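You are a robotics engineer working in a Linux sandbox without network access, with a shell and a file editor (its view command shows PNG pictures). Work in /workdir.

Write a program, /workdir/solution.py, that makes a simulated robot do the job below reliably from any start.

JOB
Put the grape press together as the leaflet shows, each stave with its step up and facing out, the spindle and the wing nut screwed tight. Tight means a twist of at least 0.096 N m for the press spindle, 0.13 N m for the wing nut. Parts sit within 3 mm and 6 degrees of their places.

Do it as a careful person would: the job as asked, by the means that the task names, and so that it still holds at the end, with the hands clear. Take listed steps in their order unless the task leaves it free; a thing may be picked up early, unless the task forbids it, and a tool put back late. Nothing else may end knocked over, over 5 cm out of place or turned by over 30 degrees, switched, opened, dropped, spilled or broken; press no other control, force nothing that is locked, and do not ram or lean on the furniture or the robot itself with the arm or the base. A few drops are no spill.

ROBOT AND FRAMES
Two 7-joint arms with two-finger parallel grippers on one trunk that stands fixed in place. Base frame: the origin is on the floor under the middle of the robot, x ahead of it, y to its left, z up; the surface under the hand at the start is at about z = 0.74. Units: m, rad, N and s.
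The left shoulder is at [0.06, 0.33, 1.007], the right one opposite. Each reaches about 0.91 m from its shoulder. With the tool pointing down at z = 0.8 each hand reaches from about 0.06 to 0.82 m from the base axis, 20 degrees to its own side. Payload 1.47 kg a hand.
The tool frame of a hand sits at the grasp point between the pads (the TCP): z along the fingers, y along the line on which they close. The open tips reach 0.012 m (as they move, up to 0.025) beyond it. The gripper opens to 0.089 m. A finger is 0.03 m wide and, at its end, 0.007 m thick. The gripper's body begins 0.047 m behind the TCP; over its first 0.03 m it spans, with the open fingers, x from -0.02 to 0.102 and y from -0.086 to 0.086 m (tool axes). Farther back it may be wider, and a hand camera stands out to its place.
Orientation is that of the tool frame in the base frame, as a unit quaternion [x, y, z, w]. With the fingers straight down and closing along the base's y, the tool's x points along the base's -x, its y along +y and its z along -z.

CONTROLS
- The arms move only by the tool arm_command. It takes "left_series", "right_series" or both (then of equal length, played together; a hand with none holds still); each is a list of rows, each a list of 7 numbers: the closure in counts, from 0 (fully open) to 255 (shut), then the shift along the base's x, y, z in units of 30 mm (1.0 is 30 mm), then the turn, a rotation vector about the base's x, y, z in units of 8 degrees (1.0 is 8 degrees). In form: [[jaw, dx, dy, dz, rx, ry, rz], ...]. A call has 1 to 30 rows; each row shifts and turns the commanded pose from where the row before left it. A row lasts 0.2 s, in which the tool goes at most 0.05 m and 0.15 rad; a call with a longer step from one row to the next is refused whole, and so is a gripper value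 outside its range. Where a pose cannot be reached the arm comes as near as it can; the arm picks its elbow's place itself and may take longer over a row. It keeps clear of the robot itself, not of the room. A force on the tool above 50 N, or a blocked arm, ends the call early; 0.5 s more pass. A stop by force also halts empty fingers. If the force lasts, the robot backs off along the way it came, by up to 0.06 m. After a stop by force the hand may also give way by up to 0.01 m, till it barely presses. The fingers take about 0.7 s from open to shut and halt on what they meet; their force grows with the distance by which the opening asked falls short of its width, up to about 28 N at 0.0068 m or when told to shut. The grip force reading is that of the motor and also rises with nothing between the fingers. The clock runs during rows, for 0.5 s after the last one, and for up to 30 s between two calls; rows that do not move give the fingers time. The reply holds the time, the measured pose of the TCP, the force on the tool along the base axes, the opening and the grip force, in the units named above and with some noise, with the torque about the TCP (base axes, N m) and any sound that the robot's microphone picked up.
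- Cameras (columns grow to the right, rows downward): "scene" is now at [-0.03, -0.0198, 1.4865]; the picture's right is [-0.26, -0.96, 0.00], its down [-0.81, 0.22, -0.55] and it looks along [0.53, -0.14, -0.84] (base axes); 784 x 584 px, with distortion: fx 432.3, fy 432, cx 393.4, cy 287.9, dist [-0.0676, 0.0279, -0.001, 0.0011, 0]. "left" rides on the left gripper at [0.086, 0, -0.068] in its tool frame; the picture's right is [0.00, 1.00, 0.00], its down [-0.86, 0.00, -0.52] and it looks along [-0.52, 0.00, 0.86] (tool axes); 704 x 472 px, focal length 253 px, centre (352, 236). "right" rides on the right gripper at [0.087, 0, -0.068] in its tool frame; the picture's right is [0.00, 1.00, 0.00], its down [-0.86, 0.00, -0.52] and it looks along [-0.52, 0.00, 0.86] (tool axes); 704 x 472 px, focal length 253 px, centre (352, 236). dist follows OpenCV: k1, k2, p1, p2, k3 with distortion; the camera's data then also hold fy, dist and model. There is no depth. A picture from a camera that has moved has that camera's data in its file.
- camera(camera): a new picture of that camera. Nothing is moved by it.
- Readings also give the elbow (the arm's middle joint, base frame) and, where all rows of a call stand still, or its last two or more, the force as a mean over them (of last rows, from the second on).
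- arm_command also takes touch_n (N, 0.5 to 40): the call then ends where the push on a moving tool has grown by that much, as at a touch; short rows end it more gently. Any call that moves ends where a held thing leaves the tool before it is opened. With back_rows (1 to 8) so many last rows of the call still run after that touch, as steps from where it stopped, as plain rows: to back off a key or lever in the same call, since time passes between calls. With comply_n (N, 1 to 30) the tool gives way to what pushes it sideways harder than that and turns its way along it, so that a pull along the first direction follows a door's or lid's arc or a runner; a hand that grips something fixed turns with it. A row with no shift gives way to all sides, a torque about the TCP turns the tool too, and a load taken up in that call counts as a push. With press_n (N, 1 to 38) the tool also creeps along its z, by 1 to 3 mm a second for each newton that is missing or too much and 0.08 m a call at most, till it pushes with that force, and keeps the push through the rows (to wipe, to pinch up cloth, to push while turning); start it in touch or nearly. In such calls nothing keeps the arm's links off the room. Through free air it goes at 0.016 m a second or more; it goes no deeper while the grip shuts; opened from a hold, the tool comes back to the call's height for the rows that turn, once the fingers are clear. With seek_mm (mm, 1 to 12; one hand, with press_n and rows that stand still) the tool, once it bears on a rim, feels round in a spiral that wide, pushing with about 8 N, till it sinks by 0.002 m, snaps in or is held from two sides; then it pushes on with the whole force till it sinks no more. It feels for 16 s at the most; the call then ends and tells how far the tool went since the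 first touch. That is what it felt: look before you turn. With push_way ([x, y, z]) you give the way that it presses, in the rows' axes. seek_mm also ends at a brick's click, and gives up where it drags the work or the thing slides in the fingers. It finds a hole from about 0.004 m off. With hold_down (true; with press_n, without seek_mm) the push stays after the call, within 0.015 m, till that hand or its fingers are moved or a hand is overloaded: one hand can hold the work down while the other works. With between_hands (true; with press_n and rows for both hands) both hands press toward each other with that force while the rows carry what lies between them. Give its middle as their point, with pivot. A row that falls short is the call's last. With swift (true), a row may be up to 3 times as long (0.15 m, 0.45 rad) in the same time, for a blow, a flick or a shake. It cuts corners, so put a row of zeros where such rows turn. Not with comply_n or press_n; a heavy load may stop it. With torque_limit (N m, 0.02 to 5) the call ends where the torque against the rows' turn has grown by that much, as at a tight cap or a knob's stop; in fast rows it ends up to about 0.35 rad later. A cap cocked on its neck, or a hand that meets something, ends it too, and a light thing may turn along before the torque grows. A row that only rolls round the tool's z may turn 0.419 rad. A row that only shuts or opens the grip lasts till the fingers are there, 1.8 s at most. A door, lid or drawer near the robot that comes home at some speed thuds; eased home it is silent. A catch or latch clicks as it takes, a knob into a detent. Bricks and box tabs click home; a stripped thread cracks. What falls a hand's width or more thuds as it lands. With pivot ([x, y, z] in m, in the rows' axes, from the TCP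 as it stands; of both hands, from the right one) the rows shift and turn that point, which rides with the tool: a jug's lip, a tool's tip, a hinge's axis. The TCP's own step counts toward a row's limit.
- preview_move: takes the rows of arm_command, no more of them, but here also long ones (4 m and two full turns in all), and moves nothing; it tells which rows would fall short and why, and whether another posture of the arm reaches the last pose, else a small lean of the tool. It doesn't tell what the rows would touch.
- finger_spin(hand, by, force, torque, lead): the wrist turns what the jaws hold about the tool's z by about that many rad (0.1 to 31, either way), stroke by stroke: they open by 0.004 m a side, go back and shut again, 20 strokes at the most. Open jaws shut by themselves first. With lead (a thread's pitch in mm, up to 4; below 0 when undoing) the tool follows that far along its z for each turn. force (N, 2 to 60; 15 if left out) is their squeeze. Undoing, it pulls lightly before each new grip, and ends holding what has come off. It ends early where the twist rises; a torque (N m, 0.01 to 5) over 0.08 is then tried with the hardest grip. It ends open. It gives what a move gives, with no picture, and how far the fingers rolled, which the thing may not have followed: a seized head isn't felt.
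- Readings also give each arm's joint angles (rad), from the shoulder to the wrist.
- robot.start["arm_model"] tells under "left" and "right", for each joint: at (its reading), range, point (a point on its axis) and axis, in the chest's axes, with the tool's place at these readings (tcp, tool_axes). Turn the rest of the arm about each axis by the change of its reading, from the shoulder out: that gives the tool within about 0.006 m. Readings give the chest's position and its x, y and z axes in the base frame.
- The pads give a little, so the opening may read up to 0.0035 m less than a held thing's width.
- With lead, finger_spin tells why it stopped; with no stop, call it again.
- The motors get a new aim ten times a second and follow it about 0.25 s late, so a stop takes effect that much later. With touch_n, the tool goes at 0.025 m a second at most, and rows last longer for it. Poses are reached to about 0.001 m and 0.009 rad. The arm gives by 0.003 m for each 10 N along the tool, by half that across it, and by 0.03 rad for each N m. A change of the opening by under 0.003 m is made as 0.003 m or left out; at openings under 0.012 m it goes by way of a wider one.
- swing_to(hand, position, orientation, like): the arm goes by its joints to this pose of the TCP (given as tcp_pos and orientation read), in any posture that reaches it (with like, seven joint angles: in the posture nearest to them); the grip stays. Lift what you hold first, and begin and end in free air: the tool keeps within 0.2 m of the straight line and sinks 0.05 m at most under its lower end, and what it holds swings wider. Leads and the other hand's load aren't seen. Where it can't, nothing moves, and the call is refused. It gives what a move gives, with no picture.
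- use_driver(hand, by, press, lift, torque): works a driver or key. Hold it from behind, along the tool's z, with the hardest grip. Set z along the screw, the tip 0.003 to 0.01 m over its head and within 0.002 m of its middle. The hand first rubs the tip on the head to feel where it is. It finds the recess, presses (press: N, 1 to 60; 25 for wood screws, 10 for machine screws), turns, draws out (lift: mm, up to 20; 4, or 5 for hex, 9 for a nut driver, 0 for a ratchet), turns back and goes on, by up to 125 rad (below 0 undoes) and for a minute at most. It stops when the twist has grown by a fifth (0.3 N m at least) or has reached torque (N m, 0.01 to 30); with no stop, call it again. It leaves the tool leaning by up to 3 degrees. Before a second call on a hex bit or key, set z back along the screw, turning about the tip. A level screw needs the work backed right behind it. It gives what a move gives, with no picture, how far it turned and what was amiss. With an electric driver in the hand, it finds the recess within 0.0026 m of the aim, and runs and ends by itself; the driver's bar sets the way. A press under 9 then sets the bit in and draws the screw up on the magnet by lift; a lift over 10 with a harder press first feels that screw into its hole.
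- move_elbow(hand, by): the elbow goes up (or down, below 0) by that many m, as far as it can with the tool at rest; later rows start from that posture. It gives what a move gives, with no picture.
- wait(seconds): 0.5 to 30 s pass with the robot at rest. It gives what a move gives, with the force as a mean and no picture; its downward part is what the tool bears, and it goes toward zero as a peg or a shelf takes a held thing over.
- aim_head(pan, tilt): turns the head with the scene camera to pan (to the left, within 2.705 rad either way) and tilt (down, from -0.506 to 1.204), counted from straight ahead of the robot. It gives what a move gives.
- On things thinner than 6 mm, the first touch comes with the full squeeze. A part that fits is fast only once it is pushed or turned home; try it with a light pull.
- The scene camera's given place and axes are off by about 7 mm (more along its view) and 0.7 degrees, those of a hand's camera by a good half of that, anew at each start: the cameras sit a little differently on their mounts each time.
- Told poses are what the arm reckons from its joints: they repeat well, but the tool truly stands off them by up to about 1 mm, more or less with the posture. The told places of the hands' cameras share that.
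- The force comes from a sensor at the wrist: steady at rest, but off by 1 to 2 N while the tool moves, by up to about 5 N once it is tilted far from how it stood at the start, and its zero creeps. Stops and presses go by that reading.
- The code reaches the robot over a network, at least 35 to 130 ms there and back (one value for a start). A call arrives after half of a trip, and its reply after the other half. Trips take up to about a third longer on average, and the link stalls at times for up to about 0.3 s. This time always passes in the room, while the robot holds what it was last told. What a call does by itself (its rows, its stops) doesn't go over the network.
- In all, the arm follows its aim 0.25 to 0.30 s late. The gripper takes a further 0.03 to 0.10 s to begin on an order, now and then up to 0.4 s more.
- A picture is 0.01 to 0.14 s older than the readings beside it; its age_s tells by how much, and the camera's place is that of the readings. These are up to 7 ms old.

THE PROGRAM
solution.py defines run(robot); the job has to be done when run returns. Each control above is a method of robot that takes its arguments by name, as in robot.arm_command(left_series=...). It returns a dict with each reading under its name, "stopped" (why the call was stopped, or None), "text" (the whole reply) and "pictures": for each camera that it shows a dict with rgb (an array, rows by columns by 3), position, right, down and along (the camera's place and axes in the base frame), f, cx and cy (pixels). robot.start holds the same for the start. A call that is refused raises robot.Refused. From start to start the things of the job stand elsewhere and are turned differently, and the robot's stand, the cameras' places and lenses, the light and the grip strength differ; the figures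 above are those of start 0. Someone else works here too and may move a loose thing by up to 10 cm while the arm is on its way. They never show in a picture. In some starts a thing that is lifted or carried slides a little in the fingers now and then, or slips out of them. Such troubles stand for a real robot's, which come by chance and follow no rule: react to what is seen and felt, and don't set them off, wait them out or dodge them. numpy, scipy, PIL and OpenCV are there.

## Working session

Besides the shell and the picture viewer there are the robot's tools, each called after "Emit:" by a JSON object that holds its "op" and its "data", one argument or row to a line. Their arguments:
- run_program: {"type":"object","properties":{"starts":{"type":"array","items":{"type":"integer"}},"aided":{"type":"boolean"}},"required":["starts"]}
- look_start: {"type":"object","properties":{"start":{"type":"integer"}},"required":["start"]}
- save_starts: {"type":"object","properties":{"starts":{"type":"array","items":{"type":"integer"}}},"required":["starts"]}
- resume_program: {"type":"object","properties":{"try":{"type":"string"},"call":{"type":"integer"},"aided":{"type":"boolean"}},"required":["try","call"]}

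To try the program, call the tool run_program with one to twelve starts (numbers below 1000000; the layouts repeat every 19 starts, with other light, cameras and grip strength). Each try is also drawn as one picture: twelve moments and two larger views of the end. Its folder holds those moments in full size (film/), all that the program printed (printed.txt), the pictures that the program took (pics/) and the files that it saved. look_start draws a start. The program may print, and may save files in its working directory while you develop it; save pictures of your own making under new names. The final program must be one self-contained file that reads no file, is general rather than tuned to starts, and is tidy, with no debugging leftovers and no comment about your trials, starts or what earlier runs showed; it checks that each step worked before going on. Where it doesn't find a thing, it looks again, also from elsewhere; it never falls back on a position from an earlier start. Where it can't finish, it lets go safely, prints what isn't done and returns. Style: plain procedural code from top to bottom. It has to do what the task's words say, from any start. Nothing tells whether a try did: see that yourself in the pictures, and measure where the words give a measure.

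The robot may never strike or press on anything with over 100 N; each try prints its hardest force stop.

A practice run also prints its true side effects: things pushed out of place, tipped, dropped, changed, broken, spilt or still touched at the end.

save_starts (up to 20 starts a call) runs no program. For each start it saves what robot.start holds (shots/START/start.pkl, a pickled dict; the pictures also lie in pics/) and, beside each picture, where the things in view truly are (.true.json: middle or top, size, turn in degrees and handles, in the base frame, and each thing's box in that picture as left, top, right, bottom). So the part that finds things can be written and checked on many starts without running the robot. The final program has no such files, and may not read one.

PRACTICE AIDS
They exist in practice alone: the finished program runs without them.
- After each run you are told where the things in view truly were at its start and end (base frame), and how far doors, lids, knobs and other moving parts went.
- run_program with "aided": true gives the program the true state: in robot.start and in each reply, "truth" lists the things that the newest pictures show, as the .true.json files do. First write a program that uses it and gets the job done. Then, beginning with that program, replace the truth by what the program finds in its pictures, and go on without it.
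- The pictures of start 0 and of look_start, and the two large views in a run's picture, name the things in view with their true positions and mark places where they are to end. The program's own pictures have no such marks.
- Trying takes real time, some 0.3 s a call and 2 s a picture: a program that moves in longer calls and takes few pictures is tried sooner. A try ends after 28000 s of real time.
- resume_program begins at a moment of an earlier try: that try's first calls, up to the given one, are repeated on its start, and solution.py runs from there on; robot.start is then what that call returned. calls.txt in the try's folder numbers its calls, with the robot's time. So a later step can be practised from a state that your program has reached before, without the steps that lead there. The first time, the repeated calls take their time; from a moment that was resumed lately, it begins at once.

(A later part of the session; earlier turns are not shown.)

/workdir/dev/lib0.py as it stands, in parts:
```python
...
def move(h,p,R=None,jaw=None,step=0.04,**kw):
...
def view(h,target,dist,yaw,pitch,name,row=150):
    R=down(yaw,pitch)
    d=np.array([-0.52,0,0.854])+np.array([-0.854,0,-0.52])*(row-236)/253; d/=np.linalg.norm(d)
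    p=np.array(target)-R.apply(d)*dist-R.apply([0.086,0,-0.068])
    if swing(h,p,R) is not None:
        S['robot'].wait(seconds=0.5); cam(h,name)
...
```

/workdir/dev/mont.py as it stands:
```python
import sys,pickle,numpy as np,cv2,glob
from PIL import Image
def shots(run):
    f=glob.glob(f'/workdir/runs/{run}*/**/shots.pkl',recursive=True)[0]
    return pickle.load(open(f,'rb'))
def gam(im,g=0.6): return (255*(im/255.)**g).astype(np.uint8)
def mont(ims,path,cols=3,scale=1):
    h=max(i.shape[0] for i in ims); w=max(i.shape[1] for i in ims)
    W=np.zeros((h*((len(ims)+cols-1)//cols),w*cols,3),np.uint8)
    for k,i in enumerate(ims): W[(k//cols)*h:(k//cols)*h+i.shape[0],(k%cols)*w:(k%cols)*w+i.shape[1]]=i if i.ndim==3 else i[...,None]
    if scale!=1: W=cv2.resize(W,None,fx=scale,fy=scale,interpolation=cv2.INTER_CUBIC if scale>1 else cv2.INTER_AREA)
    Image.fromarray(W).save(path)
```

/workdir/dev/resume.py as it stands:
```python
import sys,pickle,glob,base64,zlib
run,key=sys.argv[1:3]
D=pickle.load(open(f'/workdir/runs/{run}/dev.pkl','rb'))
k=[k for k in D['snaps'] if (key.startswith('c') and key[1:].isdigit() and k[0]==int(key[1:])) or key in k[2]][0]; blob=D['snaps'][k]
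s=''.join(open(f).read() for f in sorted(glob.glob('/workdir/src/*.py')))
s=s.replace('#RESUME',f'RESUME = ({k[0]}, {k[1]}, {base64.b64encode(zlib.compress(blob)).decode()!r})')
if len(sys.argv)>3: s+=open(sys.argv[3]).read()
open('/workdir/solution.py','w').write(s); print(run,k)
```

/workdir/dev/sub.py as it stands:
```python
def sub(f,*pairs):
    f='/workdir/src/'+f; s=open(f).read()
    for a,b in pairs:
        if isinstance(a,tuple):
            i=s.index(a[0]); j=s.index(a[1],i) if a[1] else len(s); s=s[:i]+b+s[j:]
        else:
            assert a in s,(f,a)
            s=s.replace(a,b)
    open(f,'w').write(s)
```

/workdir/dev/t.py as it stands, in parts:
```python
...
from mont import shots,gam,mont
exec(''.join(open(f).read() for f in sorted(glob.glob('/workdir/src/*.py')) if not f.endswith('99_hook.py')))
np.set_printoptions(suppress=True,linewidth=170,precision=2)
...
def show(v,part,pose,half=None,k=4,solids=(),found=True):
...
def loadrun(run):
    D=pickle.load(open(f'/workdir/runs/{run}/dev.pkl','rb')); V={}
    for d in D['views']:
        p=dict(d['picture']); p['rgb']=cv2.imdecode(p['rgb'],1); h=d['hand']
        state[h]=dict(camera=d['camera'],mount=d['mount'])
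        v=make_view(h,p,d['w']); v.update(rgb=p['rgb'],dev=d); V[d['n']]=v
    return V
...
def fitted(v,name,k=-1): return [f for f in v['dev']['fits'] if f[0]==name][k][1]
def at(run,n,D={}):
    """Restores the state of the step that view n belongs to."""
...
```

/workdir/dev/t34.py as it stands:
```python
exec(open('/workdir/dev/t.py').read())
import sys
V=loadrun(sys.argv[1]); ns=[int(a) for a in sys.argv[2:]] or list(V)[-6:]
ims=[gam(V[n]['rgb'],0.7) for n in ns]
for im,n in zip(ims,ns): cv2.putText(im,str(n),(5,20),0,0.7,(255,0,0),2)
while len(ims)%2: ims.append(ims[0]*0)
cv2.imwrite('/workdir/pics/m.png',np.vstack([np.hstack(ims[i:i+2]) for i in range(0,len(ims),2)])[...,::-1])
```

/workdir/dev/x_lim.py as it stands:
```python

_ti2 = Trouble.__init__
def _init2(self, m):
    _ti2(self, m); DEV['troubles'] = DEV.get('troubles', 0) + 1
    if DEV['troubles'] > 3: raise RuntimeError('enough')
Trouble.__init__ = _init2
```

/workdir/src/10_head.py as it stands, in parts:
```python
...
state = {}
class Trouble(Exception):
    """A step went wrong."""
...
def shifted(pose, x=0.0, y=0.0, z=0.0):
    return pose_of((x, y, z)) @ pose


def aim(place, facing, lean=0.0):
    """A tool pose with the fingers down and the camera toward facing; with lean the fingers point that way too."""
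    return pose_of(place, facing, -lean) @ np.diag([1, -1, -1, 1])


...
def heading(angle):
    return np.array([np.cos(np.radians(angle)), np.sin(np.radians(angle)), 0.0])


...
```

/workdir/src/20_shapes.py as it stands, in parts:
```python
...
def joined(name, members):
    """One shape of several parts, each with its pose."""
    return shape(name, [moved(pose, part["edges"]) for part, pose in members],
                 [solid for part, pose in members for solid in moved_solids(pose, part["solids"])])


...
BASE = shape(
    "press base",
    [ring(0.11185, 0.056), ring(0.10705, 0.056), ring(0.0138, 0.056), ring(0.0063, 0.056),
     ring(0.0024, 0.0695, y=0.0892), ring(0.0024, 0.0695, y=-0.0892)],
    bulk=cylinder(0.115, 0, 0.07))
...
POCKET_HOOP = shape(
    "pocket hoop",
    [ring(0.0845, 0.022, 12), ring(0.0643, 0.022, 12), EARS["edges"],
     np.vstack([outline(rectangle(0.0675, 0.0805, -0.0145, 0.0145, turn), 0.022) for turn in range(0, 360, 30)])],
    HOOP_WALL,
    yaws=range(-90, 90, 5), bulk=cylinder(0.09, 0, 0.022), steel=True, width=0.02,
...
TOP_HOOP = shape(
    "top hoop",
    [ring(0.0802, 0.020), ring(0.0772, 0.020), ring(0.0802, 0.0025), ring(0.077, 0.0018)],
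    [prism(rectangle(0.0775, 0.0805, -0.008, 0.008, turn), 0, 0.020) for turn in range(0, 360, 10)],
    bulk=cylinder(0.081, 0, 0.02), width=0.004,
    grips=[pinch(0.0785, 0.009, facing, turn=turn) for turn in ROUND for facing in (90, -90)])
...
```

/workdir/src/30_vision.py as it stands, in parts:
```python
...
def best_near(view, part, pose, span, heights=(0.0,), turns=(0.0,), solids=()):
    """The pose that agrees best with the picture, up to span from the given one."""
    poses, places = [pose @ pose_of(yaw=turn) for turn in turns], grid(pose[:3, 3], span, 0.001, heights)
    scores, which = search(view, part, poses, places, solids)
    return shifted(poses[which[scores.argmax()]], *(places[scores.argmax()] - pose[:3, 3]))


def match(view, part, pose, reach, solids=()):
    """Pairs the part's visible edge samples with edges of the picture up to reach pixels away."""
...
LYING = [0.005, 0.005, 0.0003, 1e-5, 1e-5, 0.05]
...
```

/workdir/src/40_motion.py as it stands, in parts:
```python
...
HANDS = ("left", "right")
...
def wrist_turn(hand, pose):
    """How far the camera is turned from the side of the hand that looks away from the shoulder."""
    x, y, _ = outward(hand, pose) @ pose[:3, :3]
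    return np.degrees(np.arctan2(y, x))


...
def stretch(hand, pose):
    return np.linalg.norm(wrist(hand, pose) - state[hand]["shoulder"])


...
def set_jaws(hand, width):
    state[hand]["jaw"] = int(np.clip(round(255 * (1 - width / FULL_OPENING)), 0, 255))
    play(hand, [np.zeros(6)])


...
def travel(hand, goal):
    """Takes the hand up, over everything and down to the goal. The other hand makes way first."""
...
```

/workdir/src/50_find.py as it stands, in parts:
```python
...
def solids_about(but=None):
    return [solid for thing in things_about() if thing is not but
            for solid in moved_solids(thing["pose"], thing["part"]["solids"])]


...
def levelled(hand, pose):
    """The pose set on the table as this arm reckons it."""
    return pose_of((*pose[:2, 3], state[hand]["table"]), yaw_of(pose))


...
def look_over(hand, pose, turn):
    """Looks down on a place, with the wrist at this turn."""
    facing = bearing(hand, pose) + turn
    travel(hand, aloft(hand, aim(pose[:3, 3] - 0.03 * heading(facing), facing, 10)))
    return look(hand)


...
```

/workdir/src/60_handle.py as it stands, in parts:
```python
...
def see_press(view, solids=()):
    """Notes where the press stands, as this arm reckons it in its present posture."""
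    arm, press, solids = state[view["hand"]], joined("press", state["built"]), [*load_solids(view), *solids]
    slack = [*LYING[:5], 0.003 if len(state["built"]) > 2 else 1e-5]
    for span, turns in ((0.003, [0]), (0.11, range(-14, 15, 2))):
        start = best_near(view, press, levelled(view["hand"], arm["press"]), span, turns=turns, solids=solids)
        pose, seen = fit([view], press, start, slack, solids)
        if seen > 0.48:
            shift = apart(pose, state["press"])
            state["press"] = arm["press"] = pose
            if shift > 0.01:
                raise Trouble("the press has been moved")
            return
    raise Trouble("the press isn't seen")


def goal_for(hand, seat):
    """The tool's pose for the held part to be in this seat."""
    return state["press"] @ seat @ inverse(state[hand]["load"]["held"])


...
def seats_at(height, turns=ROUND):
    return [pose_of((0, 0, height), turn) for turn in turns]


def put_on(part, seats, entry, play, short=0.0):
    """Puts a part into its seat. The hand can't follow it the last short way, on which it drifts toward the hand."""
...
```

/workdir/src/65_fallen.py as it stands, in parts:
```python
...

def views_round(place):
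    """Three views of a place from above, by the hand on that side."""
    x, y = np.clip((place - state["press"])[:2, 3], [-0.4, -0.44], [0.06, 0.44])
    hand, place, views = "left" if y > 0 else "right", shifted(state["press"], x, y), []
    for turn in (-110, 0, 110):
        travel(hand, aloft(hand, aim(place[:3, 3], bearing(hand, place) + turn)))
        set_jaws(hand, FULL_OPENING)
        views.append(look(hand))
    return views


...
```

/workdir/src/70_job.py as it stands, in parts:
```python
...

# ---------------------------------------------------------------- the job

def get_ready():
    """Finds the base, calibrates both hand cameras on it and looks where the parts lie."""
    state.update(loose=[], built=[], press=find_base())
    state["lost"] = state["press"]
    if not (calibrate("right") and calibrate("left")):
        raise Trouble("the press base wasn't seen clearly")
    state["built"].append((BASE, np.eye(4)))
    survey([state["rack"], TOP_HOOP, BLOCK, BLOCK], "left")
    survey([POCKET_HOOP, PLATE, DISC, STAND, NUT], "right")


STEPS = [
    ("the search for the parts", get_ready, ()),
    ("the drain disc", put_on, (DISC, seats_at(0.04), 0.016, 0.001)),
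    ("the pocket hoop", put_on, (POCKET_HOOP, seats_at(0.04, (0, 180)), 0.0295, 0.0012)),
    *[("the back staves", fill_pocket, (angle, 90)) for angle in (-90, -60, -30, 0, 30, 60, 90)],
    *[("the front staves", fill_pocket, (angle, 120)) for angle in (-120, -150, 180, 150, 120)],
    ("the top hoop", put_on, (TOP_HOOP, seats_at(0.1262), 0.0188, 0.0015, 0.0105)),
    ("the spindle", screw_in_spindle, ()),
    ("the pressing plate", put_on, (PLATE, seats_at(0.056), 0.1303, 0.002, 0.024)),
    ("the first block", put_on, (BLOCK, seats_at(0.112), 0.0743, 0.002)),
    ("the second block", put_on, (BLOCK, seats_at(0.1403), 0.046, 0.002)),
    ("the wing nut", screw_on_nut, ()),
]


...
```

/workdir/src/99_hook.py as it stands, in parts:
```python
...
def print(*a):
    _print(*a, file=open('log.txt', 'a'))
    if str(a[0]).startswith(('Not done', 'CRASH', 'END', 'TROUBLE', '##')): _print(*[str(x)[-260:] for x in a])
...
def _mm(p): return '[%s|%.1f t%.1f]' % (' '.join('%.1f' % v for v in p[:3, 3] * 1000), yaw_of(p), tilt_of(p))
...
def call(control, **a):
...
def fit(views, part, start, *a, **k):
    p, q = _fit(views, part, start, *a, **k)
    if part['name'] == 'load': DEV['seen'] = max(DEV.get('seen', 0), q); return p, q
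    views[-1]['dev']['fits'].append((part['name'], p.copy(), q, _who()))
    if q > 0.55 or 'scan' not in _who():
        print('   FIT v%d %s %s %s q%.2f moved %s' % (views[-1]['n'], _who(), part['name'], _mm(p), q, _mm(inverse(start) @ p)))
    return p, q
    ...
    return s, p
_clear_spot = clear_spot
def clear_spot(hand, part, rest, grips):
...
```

```bash
cd /workdir; grep -n "FIT\|SEEN\|HELD\|SET\|STEP\|TROUBLE" runs/048_start183/log.txt | tail -42 | cut -c1-170; grep -B3 "TROUBLE c719" runs/048_start183/log.txt | cut -c1-200; python3 dev/t34.py 048_start183 719 741
```

```text
1:STEP 16 the spindle  call 569 cpu 0
35:  SET spindle right calls 4 off [ 0.  -0.3  0.7]
71:  SET spindle right calls 4 off [-0.5  0.4  0.3]
78:   FIT v646 sight/refit spindle [428.1 -367.1 740.2|49.0 t0.0] q0.80 moved [0.2 0.7 -0.1|-0.0 t0.0]
87:   FIT v655 bring/see_press press [556.7 -34.2 740.5|-1.5 t0.0] q0.53 moved [0.2 -0.3 0.2|0.1 t0.0]
92:  SET spindle right calls 4 off [-1.  -0.5  0.1]
139:STEP 17 the pressing plate  call 705 cpu 117
144:   FIT v710 sight/refit pressing plate [397.1 -282.7 740.5|2.5 t0.0] q0.83 moved [0.1 0.3 0.2|-0.0 t0.0]
152:  SEEN pressing plate 0.80
153:  HELD pressing plate [ 0.2 -0.   0.7] tilt 0.1
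154:   FIT v719 bring/see_press press [556.2 -32.1 740.6|-1.4 t0.0] q0.42 moved [0.5 0.1 0.3|0.1 t0.0]
155:   FIT v719 bring/see_press press [555.4 -32.3 741.0|-13.6 t0.0] q0.44 moved [-0.3 -0.2 0.7|-0.1 t0.0]
156:TROUBLE c719 the press isn't seen
163:  SET pressing plate right calls 4 off [ 0.6  0.3 -0.7]
166:STEP 17 the pressing plate  call 727 cpu 124
171:   FIT v732 sight/refit pressing plate [397.2 -282.6 740.6|3.0 t0.0] q0.88 moved [0.1 0.1 0.3|0.5 t0.0]
179:  SEEN pressing plate 0.82
180:  HELD pressing plate [ 0.3 -0.   0.6] tilt 0.2
181:   FIT v741 bring/see_press press [556.6 -31.2 740.3|-1.5 t0.0] q0.47 moved [-0.1 0.0 0.0|-0.1 t0.0]
182:   FIT v741 bring/see_press press [555.3 -31.7 740.6|-13.4 t0.0] q0.45 moved [-0.5 0.4 0.3|0.1 t0.0]
183:TROUBLE c741 the press isn't seen
190:  SET pressing plate right calls 4 off [ 0.1  0.9 -0.7]
193:STEP 17 the pressing plate  call 749 cpu 130
198:   FIT v754 sight/refit pressing plate [397.6 -282.7 740.4|2.5 t0.0] q0.84 moved [0.4 -0.1 0.1|-0.5 t0.0]
206:  SEEN pressing plate 0.85
207:  HELD pressing plate [-0.1 -0.   0.8] tilt 0.1
208:   FIT v763 bring/see_press press [556.2 -32.9 740.9|-1.6 t0.0] q0.46 moved [0.5 -0.6 0.6|-0.1 t0.0]
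209:   FIT v763 bring/see_press press [555.3 -32.5 740.6|-3.8 t0.0] q0.45 moved [-0.4 -0.3 0.3|-0.3 t0.0]
210:TROUBLE c763 the press isn't seen
217:  SET pressing plate right calls 4 off [ 0.2 -0.1 -0.7]
220:STEP 17 the pressing plate  call 771 cpu 137
225:   FIT v776 sight/refit pressing plate [397.0 -282.5 740.5|3.0 t0.0] q0.85 moved [0.3 0.3 0.2|0.6 t0.0]
233:  SEEN pressing plate 0.84
234:  HELD pressing plate [-0.  -0.2  0.9] tilt 0.0
235:   FIT v785 bring/see_press press [555.7 -32.4 740.7|-1.4 t0.0] q0.41 moved [0.0 -0.2 0.4|0.0 t0.0]
236:   FIT v785 bring/see_press press [555.4 -32.0 740.8|-11.5 t0.0] q0.45 moved [-0.4 0.2 0.5|-0.0 t0.0]
237:TROUBLE c785 the press isn't seen
  HELD pressing plate [ 0.2 -0.   0.7] tilt 0.1
   FIT v719 bring/see_press press [556.2 -32.1 740.6|-1.4 t0.0] q0.42 moved [0.5 0.1 0.3|0.1 t0.0]
   FIT v719 bring/see_press press [555.4 -32.3 741.0|-13.6 t0.0] q0.44 moved [-0.3 -0.2 0.7|-0.1 t0.0]
TROUBLE c719 the press isn't seen
```

View /workdir/pics/m.png

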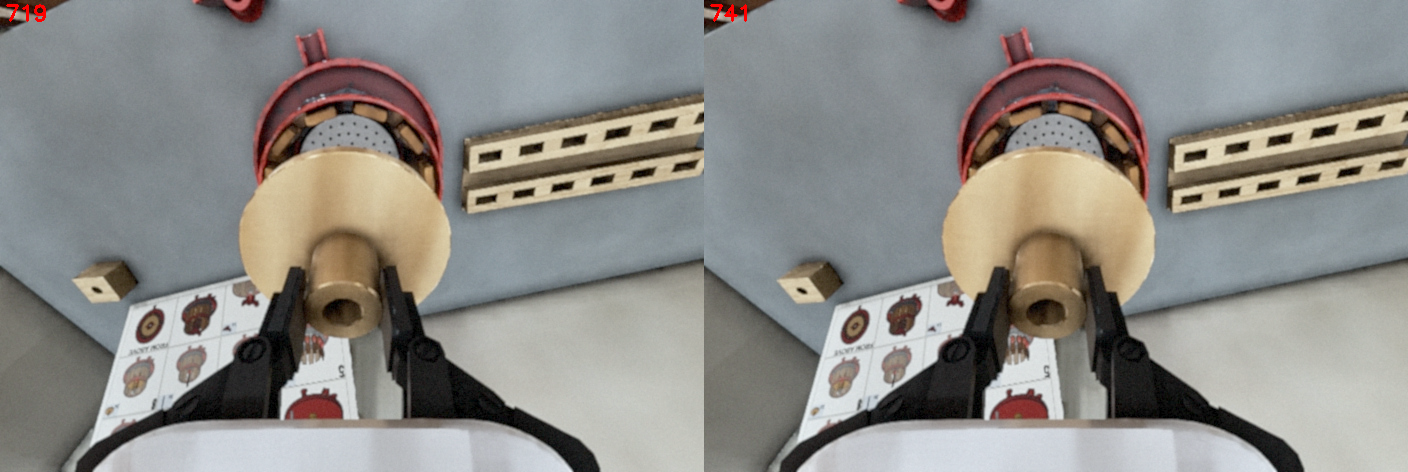

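```bash
cd /workdir && cat > dev/margins.py <<'E'
import re,glob,sys,collections,numpy as np
R=collections.defaultdict(dict)
for f in sorted(sum((glob.glob('/workdir/runs/%s_*/log.txt'%a) for a in sys.argv[1:]),[])):
    run=f.split('/')[-2]; step=''; seen=set()
    for l in open(f):
        if l.startswith('STEP'): step=re.sub(r'\d+ the |-?\d+ call.*|call.*','',l[5:]).strip().replace('back ','').replace('front ','')
        m=re.match(r'   FIT v(\d+) (\S+) (.+) \[.*\] q(\S+) moved',l)
        if m and ('see_press' in m[2] or m[2]=='sight/refit'):
            k=(m[2],step if 'see_press' in m[2] else m[3])
            if 'rack' in m[3]:
                R[k].setdefault(run,{}); R[k][run][m[1]]=max(R[k][run].get(m[1],0),float(m[4]))
            elif (m[1],k) not in seen: seen.add((m[1],k)); R[k].setdefault(run,{})[m[1]]=float(m[4])
for k in sorted(R):
    v=sorted((min(x.values()),r) for r,x in R[k].items()); print(k,len(v),'med %.2f'%np.median([a for a,_ in v]),' '.join('%.2f(%s)'%(a,r[-3:]) for a,r in v[:6]))
E
python3 dev/margins.py 035 045 046 048
```

```text
('bring/see_press', 'drain disc') 35 med 0.89 0.68(190) 0.71(192) 0.72(166) 0.74(167) 0.74(183) 0.74(187)
('bring/see_press', 'first block') 29 med 0.78 0.65(187) 0.69(178) 0.70(164) 0.73(191) 0.74(180) 0.75(175)
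('bring/see_press', 'pocket hoop') 35 med 0.84 0.76(185) 0.79(184) 0.80(165) 0.80(166) 0.80(181) 0.81(168)
('bring/see_press', 'pressing plate') 30 med 0.74 0.41(183) 0.67(165) 0.67(178) 0.67(187) 0.68(164) 0.68(175)
('bring/see_press', 'second block') 29 med 0.78 0.66(187) 0.68(164) 0.68(178) 0.75(157) 0.75(180) 0.75(176)
('bring/see_press', 'spindle') 31 med 0.73 0.53(183) 0.67(175) 0.68(165) 0.70(167) 0.71(187) 0.72(164)
('bring/see_press', 'top hoop') 31 med 0.72 0.47(165) 0.57(180) 0.59(191) 0.65(182) 0.67(164) 0.67(169)
('bring/see_press', 'wing nut') 29 med 0.71 0.63(187) 0.64(175) 0.65(180) 0.67(164) 0.68(169) 0.68(123)
('confirm/see_press', 'drain disc') 35 med 0.85 0.73(175) 0.76(187) 0.77(173) 0.78(167) 0.79(166) 0.81(172)
('confirm/see_press', 'first block') 29 med 0.76 0.61(187) 0.64(178) 0.67(164) 0.68(190) 0.70(180) 0.71(175)
('confirm/see_press', 'pocket hoop') 35 med 0.88 0.75(180) 0.76(165) 0.76(193) 0.82(174) 0.83(182) 0.83(185)
('confirm/see_press', 'pressing plate') 29 med 0.71 0.62(175) 0.63(178) 0.64(169) 0.64(187) 0.65(167) 0.65(172)
('confirm/see_press', 'second block') 29 med 0.78 0.65(187) 0.68(164) 0.71(178) 0.72(191) 0.75(169) 0.75(180)
('confirm/see_press', 'staves') 34 med 0.69 0.56(187) 0.57(164) 0.58(180) 0.58(191) 0.60(182) 0.62(169)
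('confirm/see_press', 'top hoop') 31 med 0.75 0.62(180) 0.66(191) 0.67(165) 0.68(169) 0.70(164) 0.70(178)
('sight/refit', 'block') 29 med 0.86 0.00(190) 0.06(177) 0.06(193) 0.08(191) 0.26(188) 0.75(164)
('sight/refit', 'drain disc') 35 med 0.86 0.13(157) 0.16(186) 0.64(182) 0.74(192) 0.75(166) 0.77(123)
('sight/refit', 'fallen spindle') 1 med 0.71 0.71(165)
('sight/refit', 'pocket hoop') 35 med 0.91 0.28(183) 0.77(175) 0.82(167) 0.84(166) 0.85(170) 0.85(187)
('sight/refit', 'pressing plate') 30 med 0.87 0.14(174) 0.65(182) 0.76(165) 0.81(188) 0.82(124) 0.83(184)
('sight/refit', 'spindle') 1 med 0.80 0.80(183)
('sight/refit', "spindle's stand") 31 med 0.92 0.50(165) 0.69(183) 0.81(175) 0.85(187) 0.86(184) 0.87(170)
('sight/refit', 'stave') 2 med 0.74 0.52(176) 0.96(165)
('sight/refit', 'stave rack') 34 med 0.88 0.71(176) 0.78(164) 0.81(175) 0.81(187) 0.82(191) 0.83(167)
('sight/refit', 'top hoop') 32 med 0.85 0.04(165) 0.07(166) 0.54(188) 0.70(190) 0.72(185) 0.75(164)
('sight/refit', 'wing nut') 29 med 0.84 0.68(186) 0.69(182) 0.70(167) 0.73(187) 0.78(184) 0.79(165)
('stand_stave/see_press', 'staves') 34 med 0.68 0.53(164) 0.54(187) 0.57(191) 0.58(182) 0.59(169) 0.59(175)
('stave_from_pocket/see_press', 'staves') 4 med 0.80 0.77(173) 0.78(187) 0.83(168) 0.86(178)
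```

```bash
cd /workdir && cat dev/ends.py; grep -l "top hoop middle" -r runs/046_start18[34] | head; grep "FIT.*\(top hoop\|see_press\)\|STEP 1[56]\|TROUBLE" runs/046_start183/log.txt | tail -12 | cut -c1-160; for r in 184 185 186 187 188 189 190 191 193 176; do grep "FIT.*\(top hoop\|confirm/see_press\)" runs/046_start$r/log.txt | grep -B1 "stands_at.*top hoop" | cut -c1-130; done
```

```text
import cv2,glob,sys,numpy as np,re
ims=[]
for r in sorted(glob.glob(f'/workdir/runs/{sys.argv[1]}_start*')):
    im=cv2.imread(sorted(glob.glob(r+'/film/*'))[-1])
    ims.append(cv2.putText(im[60:340,150:490].copy(),r.split('start')[1],(5,20),0,0.7,(0,0,255),2))
while len(ims)%4: ims.append(ims[0]*0)
cv2.imwrite('/workdir/pics/m.png',np.vstack([np.hstack(ims[i:i+4]) for i in range(0,len(ims),4)]))
STEP 16 the spindle  call 558 cpu 126
TROUBLE c567 the fingers missed the spindle
STEP 16 the spindle  call 569 cpu 126
TROUBLE c777 the fingers missed the spindle
STEP 16 the spindle  call 777 cpu 623
TROUBLE c986 the fingers missed the spindle
STEP 16 the spindle  call 986 cpu 1107
TROUBLE c1186 the fingers missed the spindle
STEP 16 the spindle  call 1186 cpu 1488
TROUBLE c1394 the fingers missed the spindle
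STEP 16 the spindle  call 1394 cpu 1872
TROUBLE c1603 the fingers missed the spindle
   FIT v420 confirm/see_press press [510.5 -89.0 739.9|-0.2 t0.0] q0.76 moved [0.1 -0.1 -0.0|0.1 t0.0]
   FIT v420 stands_at/refit top hoop [509.2 -88.0 866.3|-90.2 t0.0] q0.81 moved [0.0 -0.3 0.2|0.0 t0.0]
   FIT v444 confirm/see_press press [467.6 -90.3 740.7|-1.1 t0.0] q0.72 moved [0.0 -0.2 0.2|-0.0 t0.0]
   FIT v444 stands_at/refit top hoop [468.8 -90.7 867.1|-92.1 t0.0] q0.85 moved [0.4 0.3 0.2|-1.0 t0.0]
   FIT v497 confirm/see_press press [490.0 -131.4 740.4|-1.8 t0.0] q0.79 moved [-0.0 -0.2 0.2|-0.0 t0.0]
   FIT v497 stands_at/refit top hoop [489.8 -131.7 866.8|-46.8 t0.0] q0.84 moved [0.1 -0.4 0.2|0.1 t0.0]
   FIT v547 confirm/see_press press [609.2 -38.9 740.1|-0.1 t0.0] q0.70 moved [0.2 0.0 0.3|0.0 t0.0]
   FIT v547 stands_at/refit top hoop [610.0 -38.5 866.1|-29.3 t0.0] q0.70 moved [0.1 -0.6 -0.2|0.8 t0.0]
   FIT v427 confirm/see_press press [461.7 10.0 740.9|-0.2 t0.0] q0.79 moved [0.0 -0.1 0.4|-0.0 t0.0]
   FIT v427 stands_at/refit top hoop [462.0 10.4 867.4|-89.7 t0.0] q0.86 moved [-0.3 0.2 0.3|0.5 t0.0]
   FIT v442 confirm/see_press press [560.9 -38.0 740.3|-0.0 t0.0] q0.79 moved [0.1 -0.3 -0.3|-0.0 t0.0]
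   FIT v442 stands_at/refit top hoop [561.5 -36.7 866.8|-29.1 t0.0] q0.86 moved [-0.5 0.0 0.3|0.9 t0.0]
   FIT v451 confirm/see_press press [511.2 -188.6 739.8|-0.1 t0.0] q0.80 moved [-0.0 0.1 -0.6|-0.0 t0.0]
   FIT v451 stands_at/refit top hoop [512.1 -187.9 866.2|-46.4 t0.0] q0.84 moved [0.1 -0.3 0.2|-1.4 t0.0]
   FIT v440 confirm/see_press press [460.6 -138.5 740.3|-0.4 t0.0] q0.66 moved [0.0 0.3 0.9|-0.1 t0.0]
   FIT v440 stands_at/refit top hoop [459.9 -137.5 866.3|-60.3 t0.0] q0.72 moved [0.2 0.3 -0.2|0.1 t0.0]
   FIT v529 confirm/see_press press [494.2 -40.0 740.9|1.9 t0.0] q0.74 moved [0.2 0.2 0.2|-0.1 t0.0]
   FIT v529 stands_at/refit top hoop [495.4 -38.9 867.2|-74.3 t0.0] q0.78 moved [-0.0 0.2 0.2|-1.2 t0.0]
   FIT v426 confirm/see_press press [461.1 -140.9 739.8|-0.4 t0.0] q0.82 moved [0.2 -0.3 -0.4|-0.0 t0.0]
   FIT v426 stands_at/refit top hoop [461.4 -141.0 866.4|-75.4 t0.0] q0.84 moved [0.2 0.2 0.4|0.0 t0.0]
```

```bash
cd /workdir && python3 - <<'E'
exec(open('/workdir/dev/sub.py').read())
sub('60_handle.py',
(('''    for span, turns in ((0.003, [0]), (0.11''','''def goal_for'''),
'''    pose, best = None, 0.35
    for span, turns, doubt in ((0.003, [0], 0), (0.11, range(-14, 15, 2), 0.1)):
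        if best < 0.5:
            start = best_near(view, press, levelled(view["hand"], arm["press"]), span, turns=turns, solids=solids)
            found, seen = fit([view], press, start, slack, solids)
            if seen - doubt > best:
                pose, best = found, seen
    if pose is None:
        raise Trouble("the press isn't seen")
    shift = apart(pose, state["press"])
    state["press"] = arm["press"] = pose
    if shift > 0.01:
        raise Trouble("the press has been moved")


'''))
sub('70_job.py',
('''# ---------------------------------------------------------------- the job
''','''# ---------------------------------------------------------------- the job

def centre_top_hoop():
    """Checks the top hoop, which can sway with the staves. Where it stands off the middle, shut fingers push it in."""
    views = [look_over(state["last"], state["press"], side) for side in (-90, 90)]
    base, _ = fit(views, BASE, state["press"], LYING, solids_about())
    hoop, seen = fit(views, TOP_HOOP, best_near(views[0], TOP_HOOP, shifted(base, z=0.1262), 0.008), LYING)
    if seen < 0.4:
        raise Trouble("the top hoop isn't seen in its seat")
    if apart(hoop, base) < 0.002:
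        return
    way = np.degrees(np.arctan2(*(hoop - base)[1::-1, 3]))
    goal = aim(base[:3, 3] + 0.107 * heading(way) + [0, 0, 0.157], way)
    hand = min(HANDS, key=lambda hand: stretch(hand, goal) + (abs(wrist_turn(hand, goal)) > 155))
    set_jaws(hand, 0)
    travel(hand, goal)
    beside = state[hand]["aim"]
    move(hand, shifted(beside, *-0.012 * heading(way)), step=0.002, touch_n=8)
    move(hand, beside)
    raise Trouble("the top hoop stands off the middle")

'''),
('''    ("the wing nut", screw_on_nut, ()),
''','''    ("the wing nut", screw_on_nut, ()),
    ("the check of the top hoop", centre_top_hoop, ()),
'''))
sub('99_hook.py',('''_clear_spot = clear_spot''','''_apart = apart
def apart(a, b):
    if inspect.currentframe().f_back.f_code.co_name == 'centre_top_hoop': print('## hoop off', (a - b)[:3, 3] * 1000, 'base', _mm(b))
    return _apart(a, b)
_clear_spot = clear_spot'''))
E
cat > dev/x_hoop.py <<'E'

def experiment():
    centre_top_hoop()
E
cat dev/x_lim.py dev/x_hoop.py > /tmp/x.py; python3 dev/resume.py 046_start183 c569 /tmp/x.py
```

```text
046_start183 (569, 16, '16 the spindle ')
```

Emit:
{"op": "resume_program", "data": {
  "try": "046_start183",
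  "call": 569
}}

```text
start 183: the program ran to its end; ended at 1184 s after 39 calls; force stops 0; side effects: none; picture: runs/049_start183/film.png
truly, at the start (base frame, m): press base middle [0.545, -0.036, 0.774], turned -92.0 degrees; drain disc middle [0.447, -0.519, 0.748], turned 6.0 degrees; pocket hoop middle [0.583, -0.295, 0.751], turned -88.0 degrees; oak stave middle [0.626, 0.389, 0.798], turned -96.0 degrees; oak stave middle [0.621, 0.339, 0.798], turned -96.0 degrees; oak stave middle [0.615, 0.289, 0.798], turned -96.0 degrees; oak stave middle [0.61, 0.24, 0.798], turned -96.0 degrees; oak stave middle [0.605, 0.19, 0.798], turned -96.0 degrees; oak stave middle [0.599, 0.14, 0.798], turned -96.0 degrees; oak stave middle [0.686, 0.382, 0.798], turned -96.0 degrees; oak stave middle [0.68, 0.332, 0.798], turned -96.0 degrees; oak stave middle [0.675, 0.283, 0.798], turned -96.0 degrees; oak stave middle [0.67, 0.233, 0.798], turned -96.0 degrees; oak stave middle [0.664, 0.183, 0.798], turned -96.0 degrees; oak stave middle [0.659, 0.134, 0.798], turned -96.0 degrees; top hoop middle [0.46, 0.21, 0.75], turned 173.0 degrees
truly, at the end (base frame, m): press base middle [0.545, -0.036, 0.774], turned -92.0 degrees; drain disc middle [0.558, -0.035, 0.788], turned 96.0 degrees; pocket hoop middle [0.558, -0.036, 0.791], turned -92.0 degrees; oak stave middle [0.562, 0.036, 0.833], turned 178.0 degrees; oak stave middle [0.623, -0.001, 0.832], turned 118.0 degrees; oak stave middle [0.632, -0.038, 0.832], turned 88.0 degrees; oak stave middle [0.621, -0.074, 0.832], turned 58.0 degrees; oak stave middle [0.592, -0.101, 0.832], turned 28.0 degrees; oak stave middle [0.556, -0.11, 0.832], turned -2.0 degrees; oak stave middle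 [0.523, 0.029, 0.832], turned -152.0 degrees; oak stave middle [0.495, 0.003, 0.832], turned -122.0 degrees; oak stave middle [0.486, -0.035, 0.833], turned -92.0 degrees; oak stave middle [0.492, -0.071, 0.832], turned -62.0 degrees; oak stave middle [0.519, -0.099, 0.832], turned -32.0 degrees; oak stave middle [0.596, 0.027, 0.832], turned 148.0 degrees; top hoop middle [0.558, -0.037, 0.877], turned 139.0 degrees
## hoop off [ -3.7   7.2 126.6] base [557.2 -35.2 739.2|4.1 t0.0]
TROUBLE c582 the top hoop stands off the middle
## hoop off [ -4.3   1.9 127.2] base [558.8 -37.2 740.1|-3.6 t0.0]
TROUBLE c597 the top hoop stands off the middle
## hoop off [ -0.4  -0.7 126.8] base [557.4 -34.9 740.3|6.1 t0.0]
END calls 608 cpu 2
```

```bash
cd /workdir; grep "FIT\|centre_top_hoop/move" runs/049_start183/log.txt | cut -c1-200; cat > dev/t41.py <<'E'
exec(open('/workdir/dev/t.py').read())
run=sys.argv[1]; V=loadrun(run); ns=list(V)[-6:]; at(run,ns[0]); ims=[]
for a,b in zip(ns[::2],ns[1::2]):
    base,hoop=fitted(V[b],'press base'),fitted(V[b],'top hoop')
    ims.append(np.hstack([show(V[n],joined('x',[(BASE,base),(TOP_HOOP,hoop)]),np.eye(4),half=125,k=2.4,solids=solids_about()[:-36]) for n in (a,b)]))
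cv2.imwrite('/workdir/pics/m.png',np.vstack(ims[:2])[...,::-1])
E
python3 dev/t41.py 049_start183
```

```text
   FIT v576 experiment/centre_top_hoop press base [557.2 -35.2 739.2|4.1 t0.0] q0.55 moved [-1.3 1.5 -0.5|6.5 t0.0]
   FIT v576 experiment/centre_top_hoop top hoop [553.5 -28.0 865.8|4.7 t0.0] q0.44 moved [0.3 -0.8 0.4|0.6 t0.0]
   FIT v591 experiment/centre_top_hoop press base [558.8 -37.2 740.1|-3.6 t0.0] q0.65 moved [0.3 -0.5 0.4|-1.2 t0.0]
   FIT v591 experiment/centre_top_hoop top hoop [554.5 -35.3 867.3|-2.2 t0.0] q0.72 moved [-0.3 -0.1 1.0|1.4 t0.0]
   FIT v606 experiment/centre_top_hoop press base [557.4 -34.9 740.3|6.1 t0.0] q0.66 moved [-1.2 1.8 0.5|8.5 t0.0]
   FIT v606 experiment/centre_top_hoop top hoop [556.9 -35.6 867.1|7.7 t0.0] q0.58 moved [-0.4 0.4 0.6|1.6 t0.0]Traceback (most recent call last):
  File "/workdir/dev/t41.py", line 2, in <module>
    run=sys.argv[1]; V=loadrun(run); ns=list(V)[-6:]; at(run,ns[0]); ims=[]
                                                      ~~^^^^^^^^^^^
  File "<string>", line 97, in at
ValueError: max() iterable argument is empty
```

View /workdir/pics/m.png

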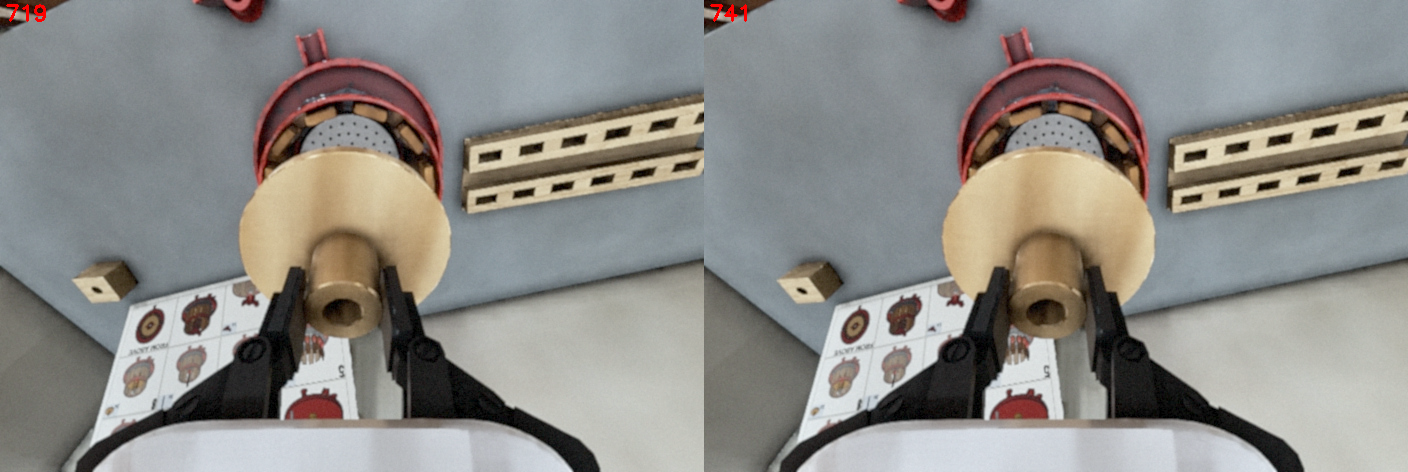

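```bash
cd /workdir && sed -i "s/at(run,ns\[0\])/at('046_start183',570)/" dev/t41.py && python3 dev/t41.py 049_start183
```

```text
(no output)
```

View /workdir/pics/m.png

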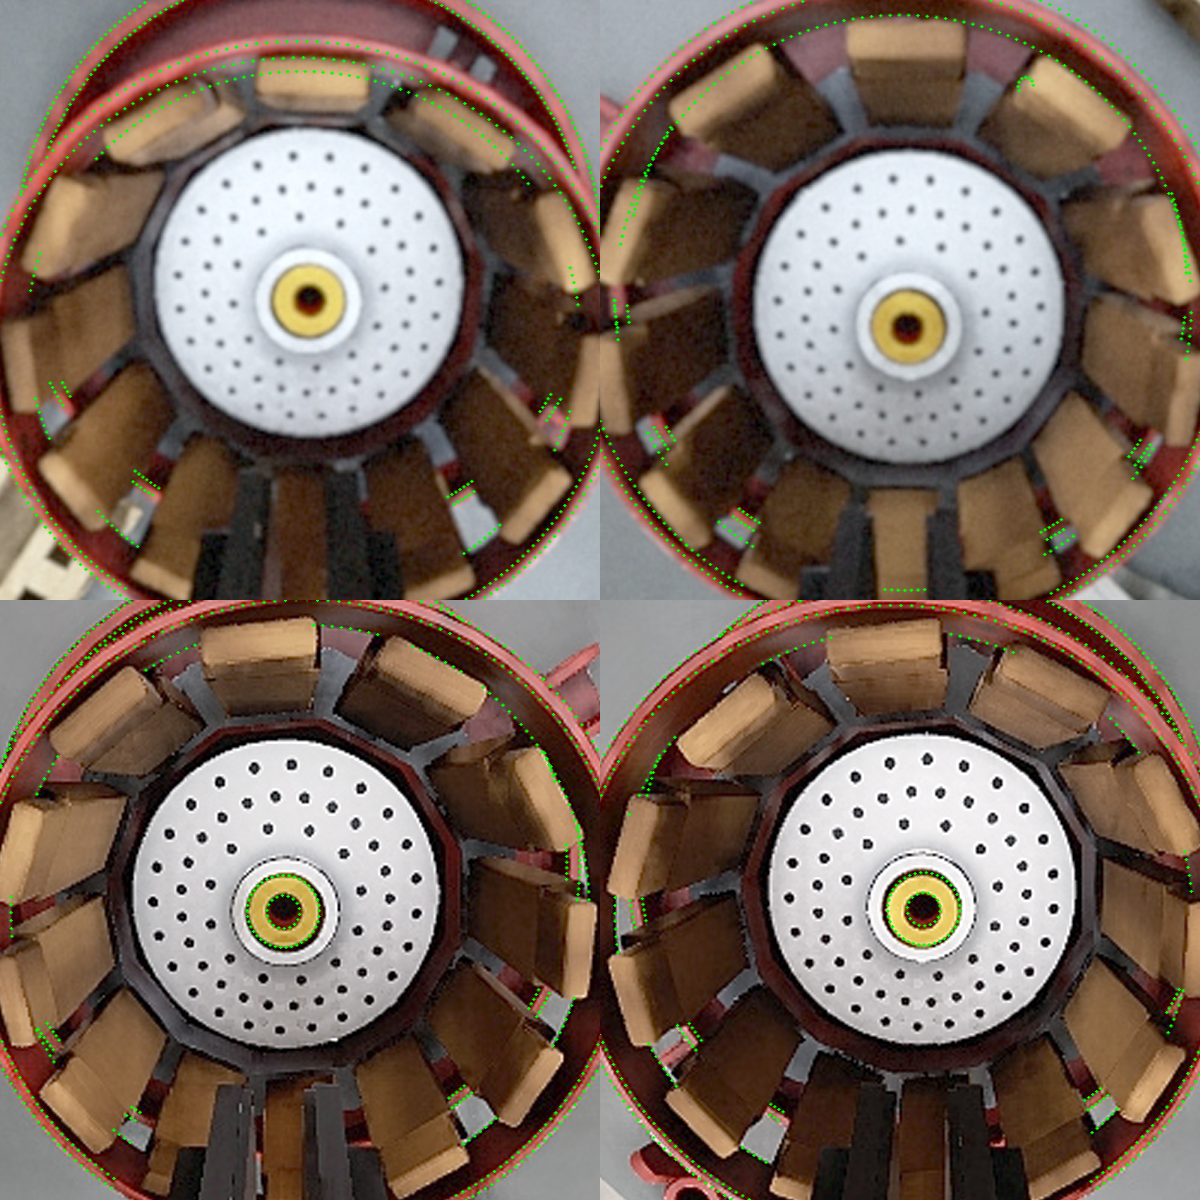

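```bash
cd /workdir && python3 - <<'E'
exec(open('/workdir/dev/sub.py').read())
sub('65_fallen.py',
('''def views_round(place):
    """Three views of a place from above, by the hand on that side."""
''','''def views_round(place, hand=None):
    """Three views of a place from above, by this hand or the one on that side."""
'''),
('''    hand, place, views = "left" if y > 0 else "right", shifted(state["press"], x, y), []
''','''    hand, place, views = hand or ("left" if y > 0 else "right"), shifted(state["press"], x, y), []
'''))
sub('70_job.py',
('''    views = [look_over(state["last"], state["press"], side) for side in (-90, 90)]
    base, _ = fit(views, BASE, state["press"], LYING, solids_about())
    hoop, seen = fit(views, TOP_HOOP, best_near(views[0], TOP_HOOP, shifted(base, z=0.1262), 0.008), LYING)
''','''    views = views_round(state["press"], state["last"])
    base, _ = fit(views, BASE, state[state["last"]]["press"], LYING, solids_about(), reaches=(4, 3, 2, 1.5))
    hoop, seen = max((fit(views, TOP_HOOP, best_near(view, TOP_HOOP, shifted(base, z=0.1262), 0.008), LYING)
                      for view in views), key=lambda found: found[1])
'''))
E
python3 dev/resume.py 046_start183 c569 /tmp/x.py
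```

```text
046_start183 (569, 16, '16 the spindle ')
```

Emit:
{"op": "resume_program", "data": {
  "try": "046_start183",
  "call": 569
}}

```text
start 183: the program ran to its end; ended at 1158 s after 29 calls; force stops 0; side effects: none; picture: runs/050_start183/film.png
truly, at the start (base frame, m): press base middle [0.545, -0.036, 0.774], turned -92.0 degrees; drain disc middle [0.447, -0.519, 0.748], turned 6.0 degrees; pocket hoop middle [0.583, -0.295, 0.751], turned -88.0 degrees; oak stave middle [0.626, 0.389, 0.798], turned -96.0 degrees; oak stave middle [0.621, 0.339, 0.798], turned -96.0 degrees; oak stave middle [0.615, 0.289, 0.798], turned -96.0 degrees; oak stave middle [0.61, 0.24, 0.798], turned -96.0 degrees; oak stave middle [0.605, 0.19, 0.798], turned -96.0 degrees; oak stave middle [0.599, 0.14, 0.798], turned -96.0 degrees; oak stave middle [0.686, 0.382, 0.798], turned -96.0 degrees; oak stave middle [0.68, 0.332, 0.798], turned -96.0 degrees; oak stave middle [0.675, 0.283, 0.798], turned -96.0 degrees; oak stave middle [0.67, 0.233, 0.798], turned -96.0 degrees; oak stave middle [0.664, 0.183, 0.798], turned -96.0 degrees; oak stave middle [0.659, 0.134, 0.798], turned -96.0 degrees; top hoop middle [0.46, 0.21, 0.75], turned 173.0 degrees
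truly, at the end (base frame, m): press base middle [0.545, -0.036, 0.774], turned -92.0 degrees; drain disc middle [0.558, -0.035, 0.788], turned 96.0 degrees; pocket hoop middle [0.557, -0.036, 0.791], turned -92.0 degrees; oak stave middle [0.559, 0.038, 0.832], turned 178.0 degrees; oak stave middle [0.622, -0.001, 0.832], turned 119.0 degrees; oak stave middle [0.631, -0.038, 0.832], turned 88.0 degrees; oak stave middle [0.621, -0.074, 0.832], turned 58.0 degrees; oak stave middle [0.593, -0.102, 0.833], turned 28.0 degrees; oak stave middle [0.555, -0.11, 0.832], turned -2.0 degrees; oak stave middle [0.523, 0.028, 0.833], turned -152.0 degrees; oak stave middle [0.494, 0.003, 0.832], turned -122.0 degrees; oak stave middle [0.483, -0.034, 0.832], turned -92.0 degrees; oak stave middle [0.492, -0.071, 0.832], turned -62.0 degrees; oak stave middle [0.518, -0.099, 0.832], turned -32.0 degrees; oak stave middle [0.596, 0.027, 0.832], turned 148.0 degrees; top hoop middle [0.557, -0.036, 0.877], turned 141.0 degrees
## hoop off [ -3.9   5.2 125.6] base [557.0 -34.7 741.5|-1.4 t0.0]
TROUBLE c584 the top hoop stands off the middle
## hoop off [ -1.    0.  125.7] base [556.9 -34.7 741.2|-1.4 t0.0]
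END calls 598 cpu 2
```

```bash
cd /workdir && cat > dev/x_ph.py <<'E'

def experiment():
    put_on(POCKET_HOOP, seats_at(0.04, (0, 180)), 0.0295, 0.0012)
E
cat dev/x_lim.py dev/x_ph.py > /tmp/x.py; python3 dev/resume.py 046_start192 c91 /tmp/x.py
```

```text
046_start192 (91, 2, '02 the pocket hoop ')
```

Emit:
{"op": "resume_program", "data": {
  "try": "046_start192",
  "call": 91
}}

```text
start 192: the program ran to its end; ended at 563 s after 146 calls; force stops 0; side effects: none; picture: runs/051_start192/film.png
truly, at the start (base frame, m): press base middle [0.599, -0.14, 0.774], turned -90.0 degrees; drain disc middle [0.44, -0.535, 0.748], turned 143.0 degrees; pocket hoop middle [0.635, -0.397, 0.751], turned -88.0 degrees; oak stave middle [0.654, 0.297, 0.798], turned -91.0 degrees; oak stave middle [0.653, 0.247, 0.798], turned -91.0 degrees; oak stave middle [0.652, 0.197, 0.798], turned -91.0 degrees; oak stave middle [0.651, 0.147, 0.798], turned -91.0 degrees; oak stave middle [0.649, 0.097, 0.798], turned -91.0 degrees; oak stave middle [0.648, 0.047, 0.798], turned -91.0 degrees; oak stave middle [0.714, 0.296, 0.798], turned -91.0 degrees; oak stave middle [0.713, 0.246, 0.798], turned -91.0 degrees; oak stave middle [0.712, 0.196, 0.798], turned -91.0 degrees; oak stave middle [0.71, 0.146, 0.798], turned -91.0 degrees; oak stave middle [0.709, 0.096, 0.798], turned -91.0 degrees; oak stave middle [0.708, 0.046, 0.798], turned -91.0 degrees; top hoop middle [0.5, 0.098, 0.75], turned -99.0 degrees
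truly, at the end (base frame, m): press base middle [0.599, -0.14, 0.774], turned -90.0 degrees; drain disc middle [0.612, -0.139, 0.788], turned -115.0 degrees; pocket hoop middle [0.612, -0.14, 0.791], turned -90.0 degrees; oak stave middle [0.654, 0.297, 0.798], turned -91.0 degrees; oak stave middle [0.653, 0.247, 0.798], turned -91.0 degrees; oak stave middle [0.652, 0.197, 0.798], turned -91.0 degrees; oak stave middle [0.651, 0.147, 0.798], turned -91.0 degrees; oak stave middle [0.649, 0.097, 0.798], turned -91.0 degrees; oak stave middle [0.648, 0.047, 0.798], turned -91.0 degrees; oak stave middle [0.714, 0.296, 0.798], turned -91.0 degrees; oak stave middle [0.713, 0.246, 0.798], turned -91.0 degrees; oak stave middle [0.712, 0.196, 0.798], turned -91.0 degrees; oak stave middle [0.71, 0.146, 0.798], turned -91.0 degrees; oak stave middle [0.709, 0.096, 0.798], turned -91.0 degrees; oak stave middle [0.708, 0.046, 0.798], turned -91.0 degrees; top hoop middle [0.5, 0.098, 0.75], turned -99.0 degrees
TROUBLE c105 the pocket hoop sits oddly in the fingers
TROUBLE c143 the pocket hoop isn't seen in its seat
TROUBLE c151 the pocket hoop isn't seen in its seat
## hunt v195 pocket hoop [612.4 -140.9 780.2|-149.9 t0.1] 0.81 z1.00
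## spot right [482.0 -510.2 740.0|150.0 t0.0] tool [417.6 -473.0 769.0|60.0 t0.0] wt 82
END calls 237 cpu 144
```

```bash
cd /workdir && python3 dev/resume.py 046_start192 c128 /tmp/x.py
```

```text
046_start192 (128, 2, '02 the pocket hoop ')
```

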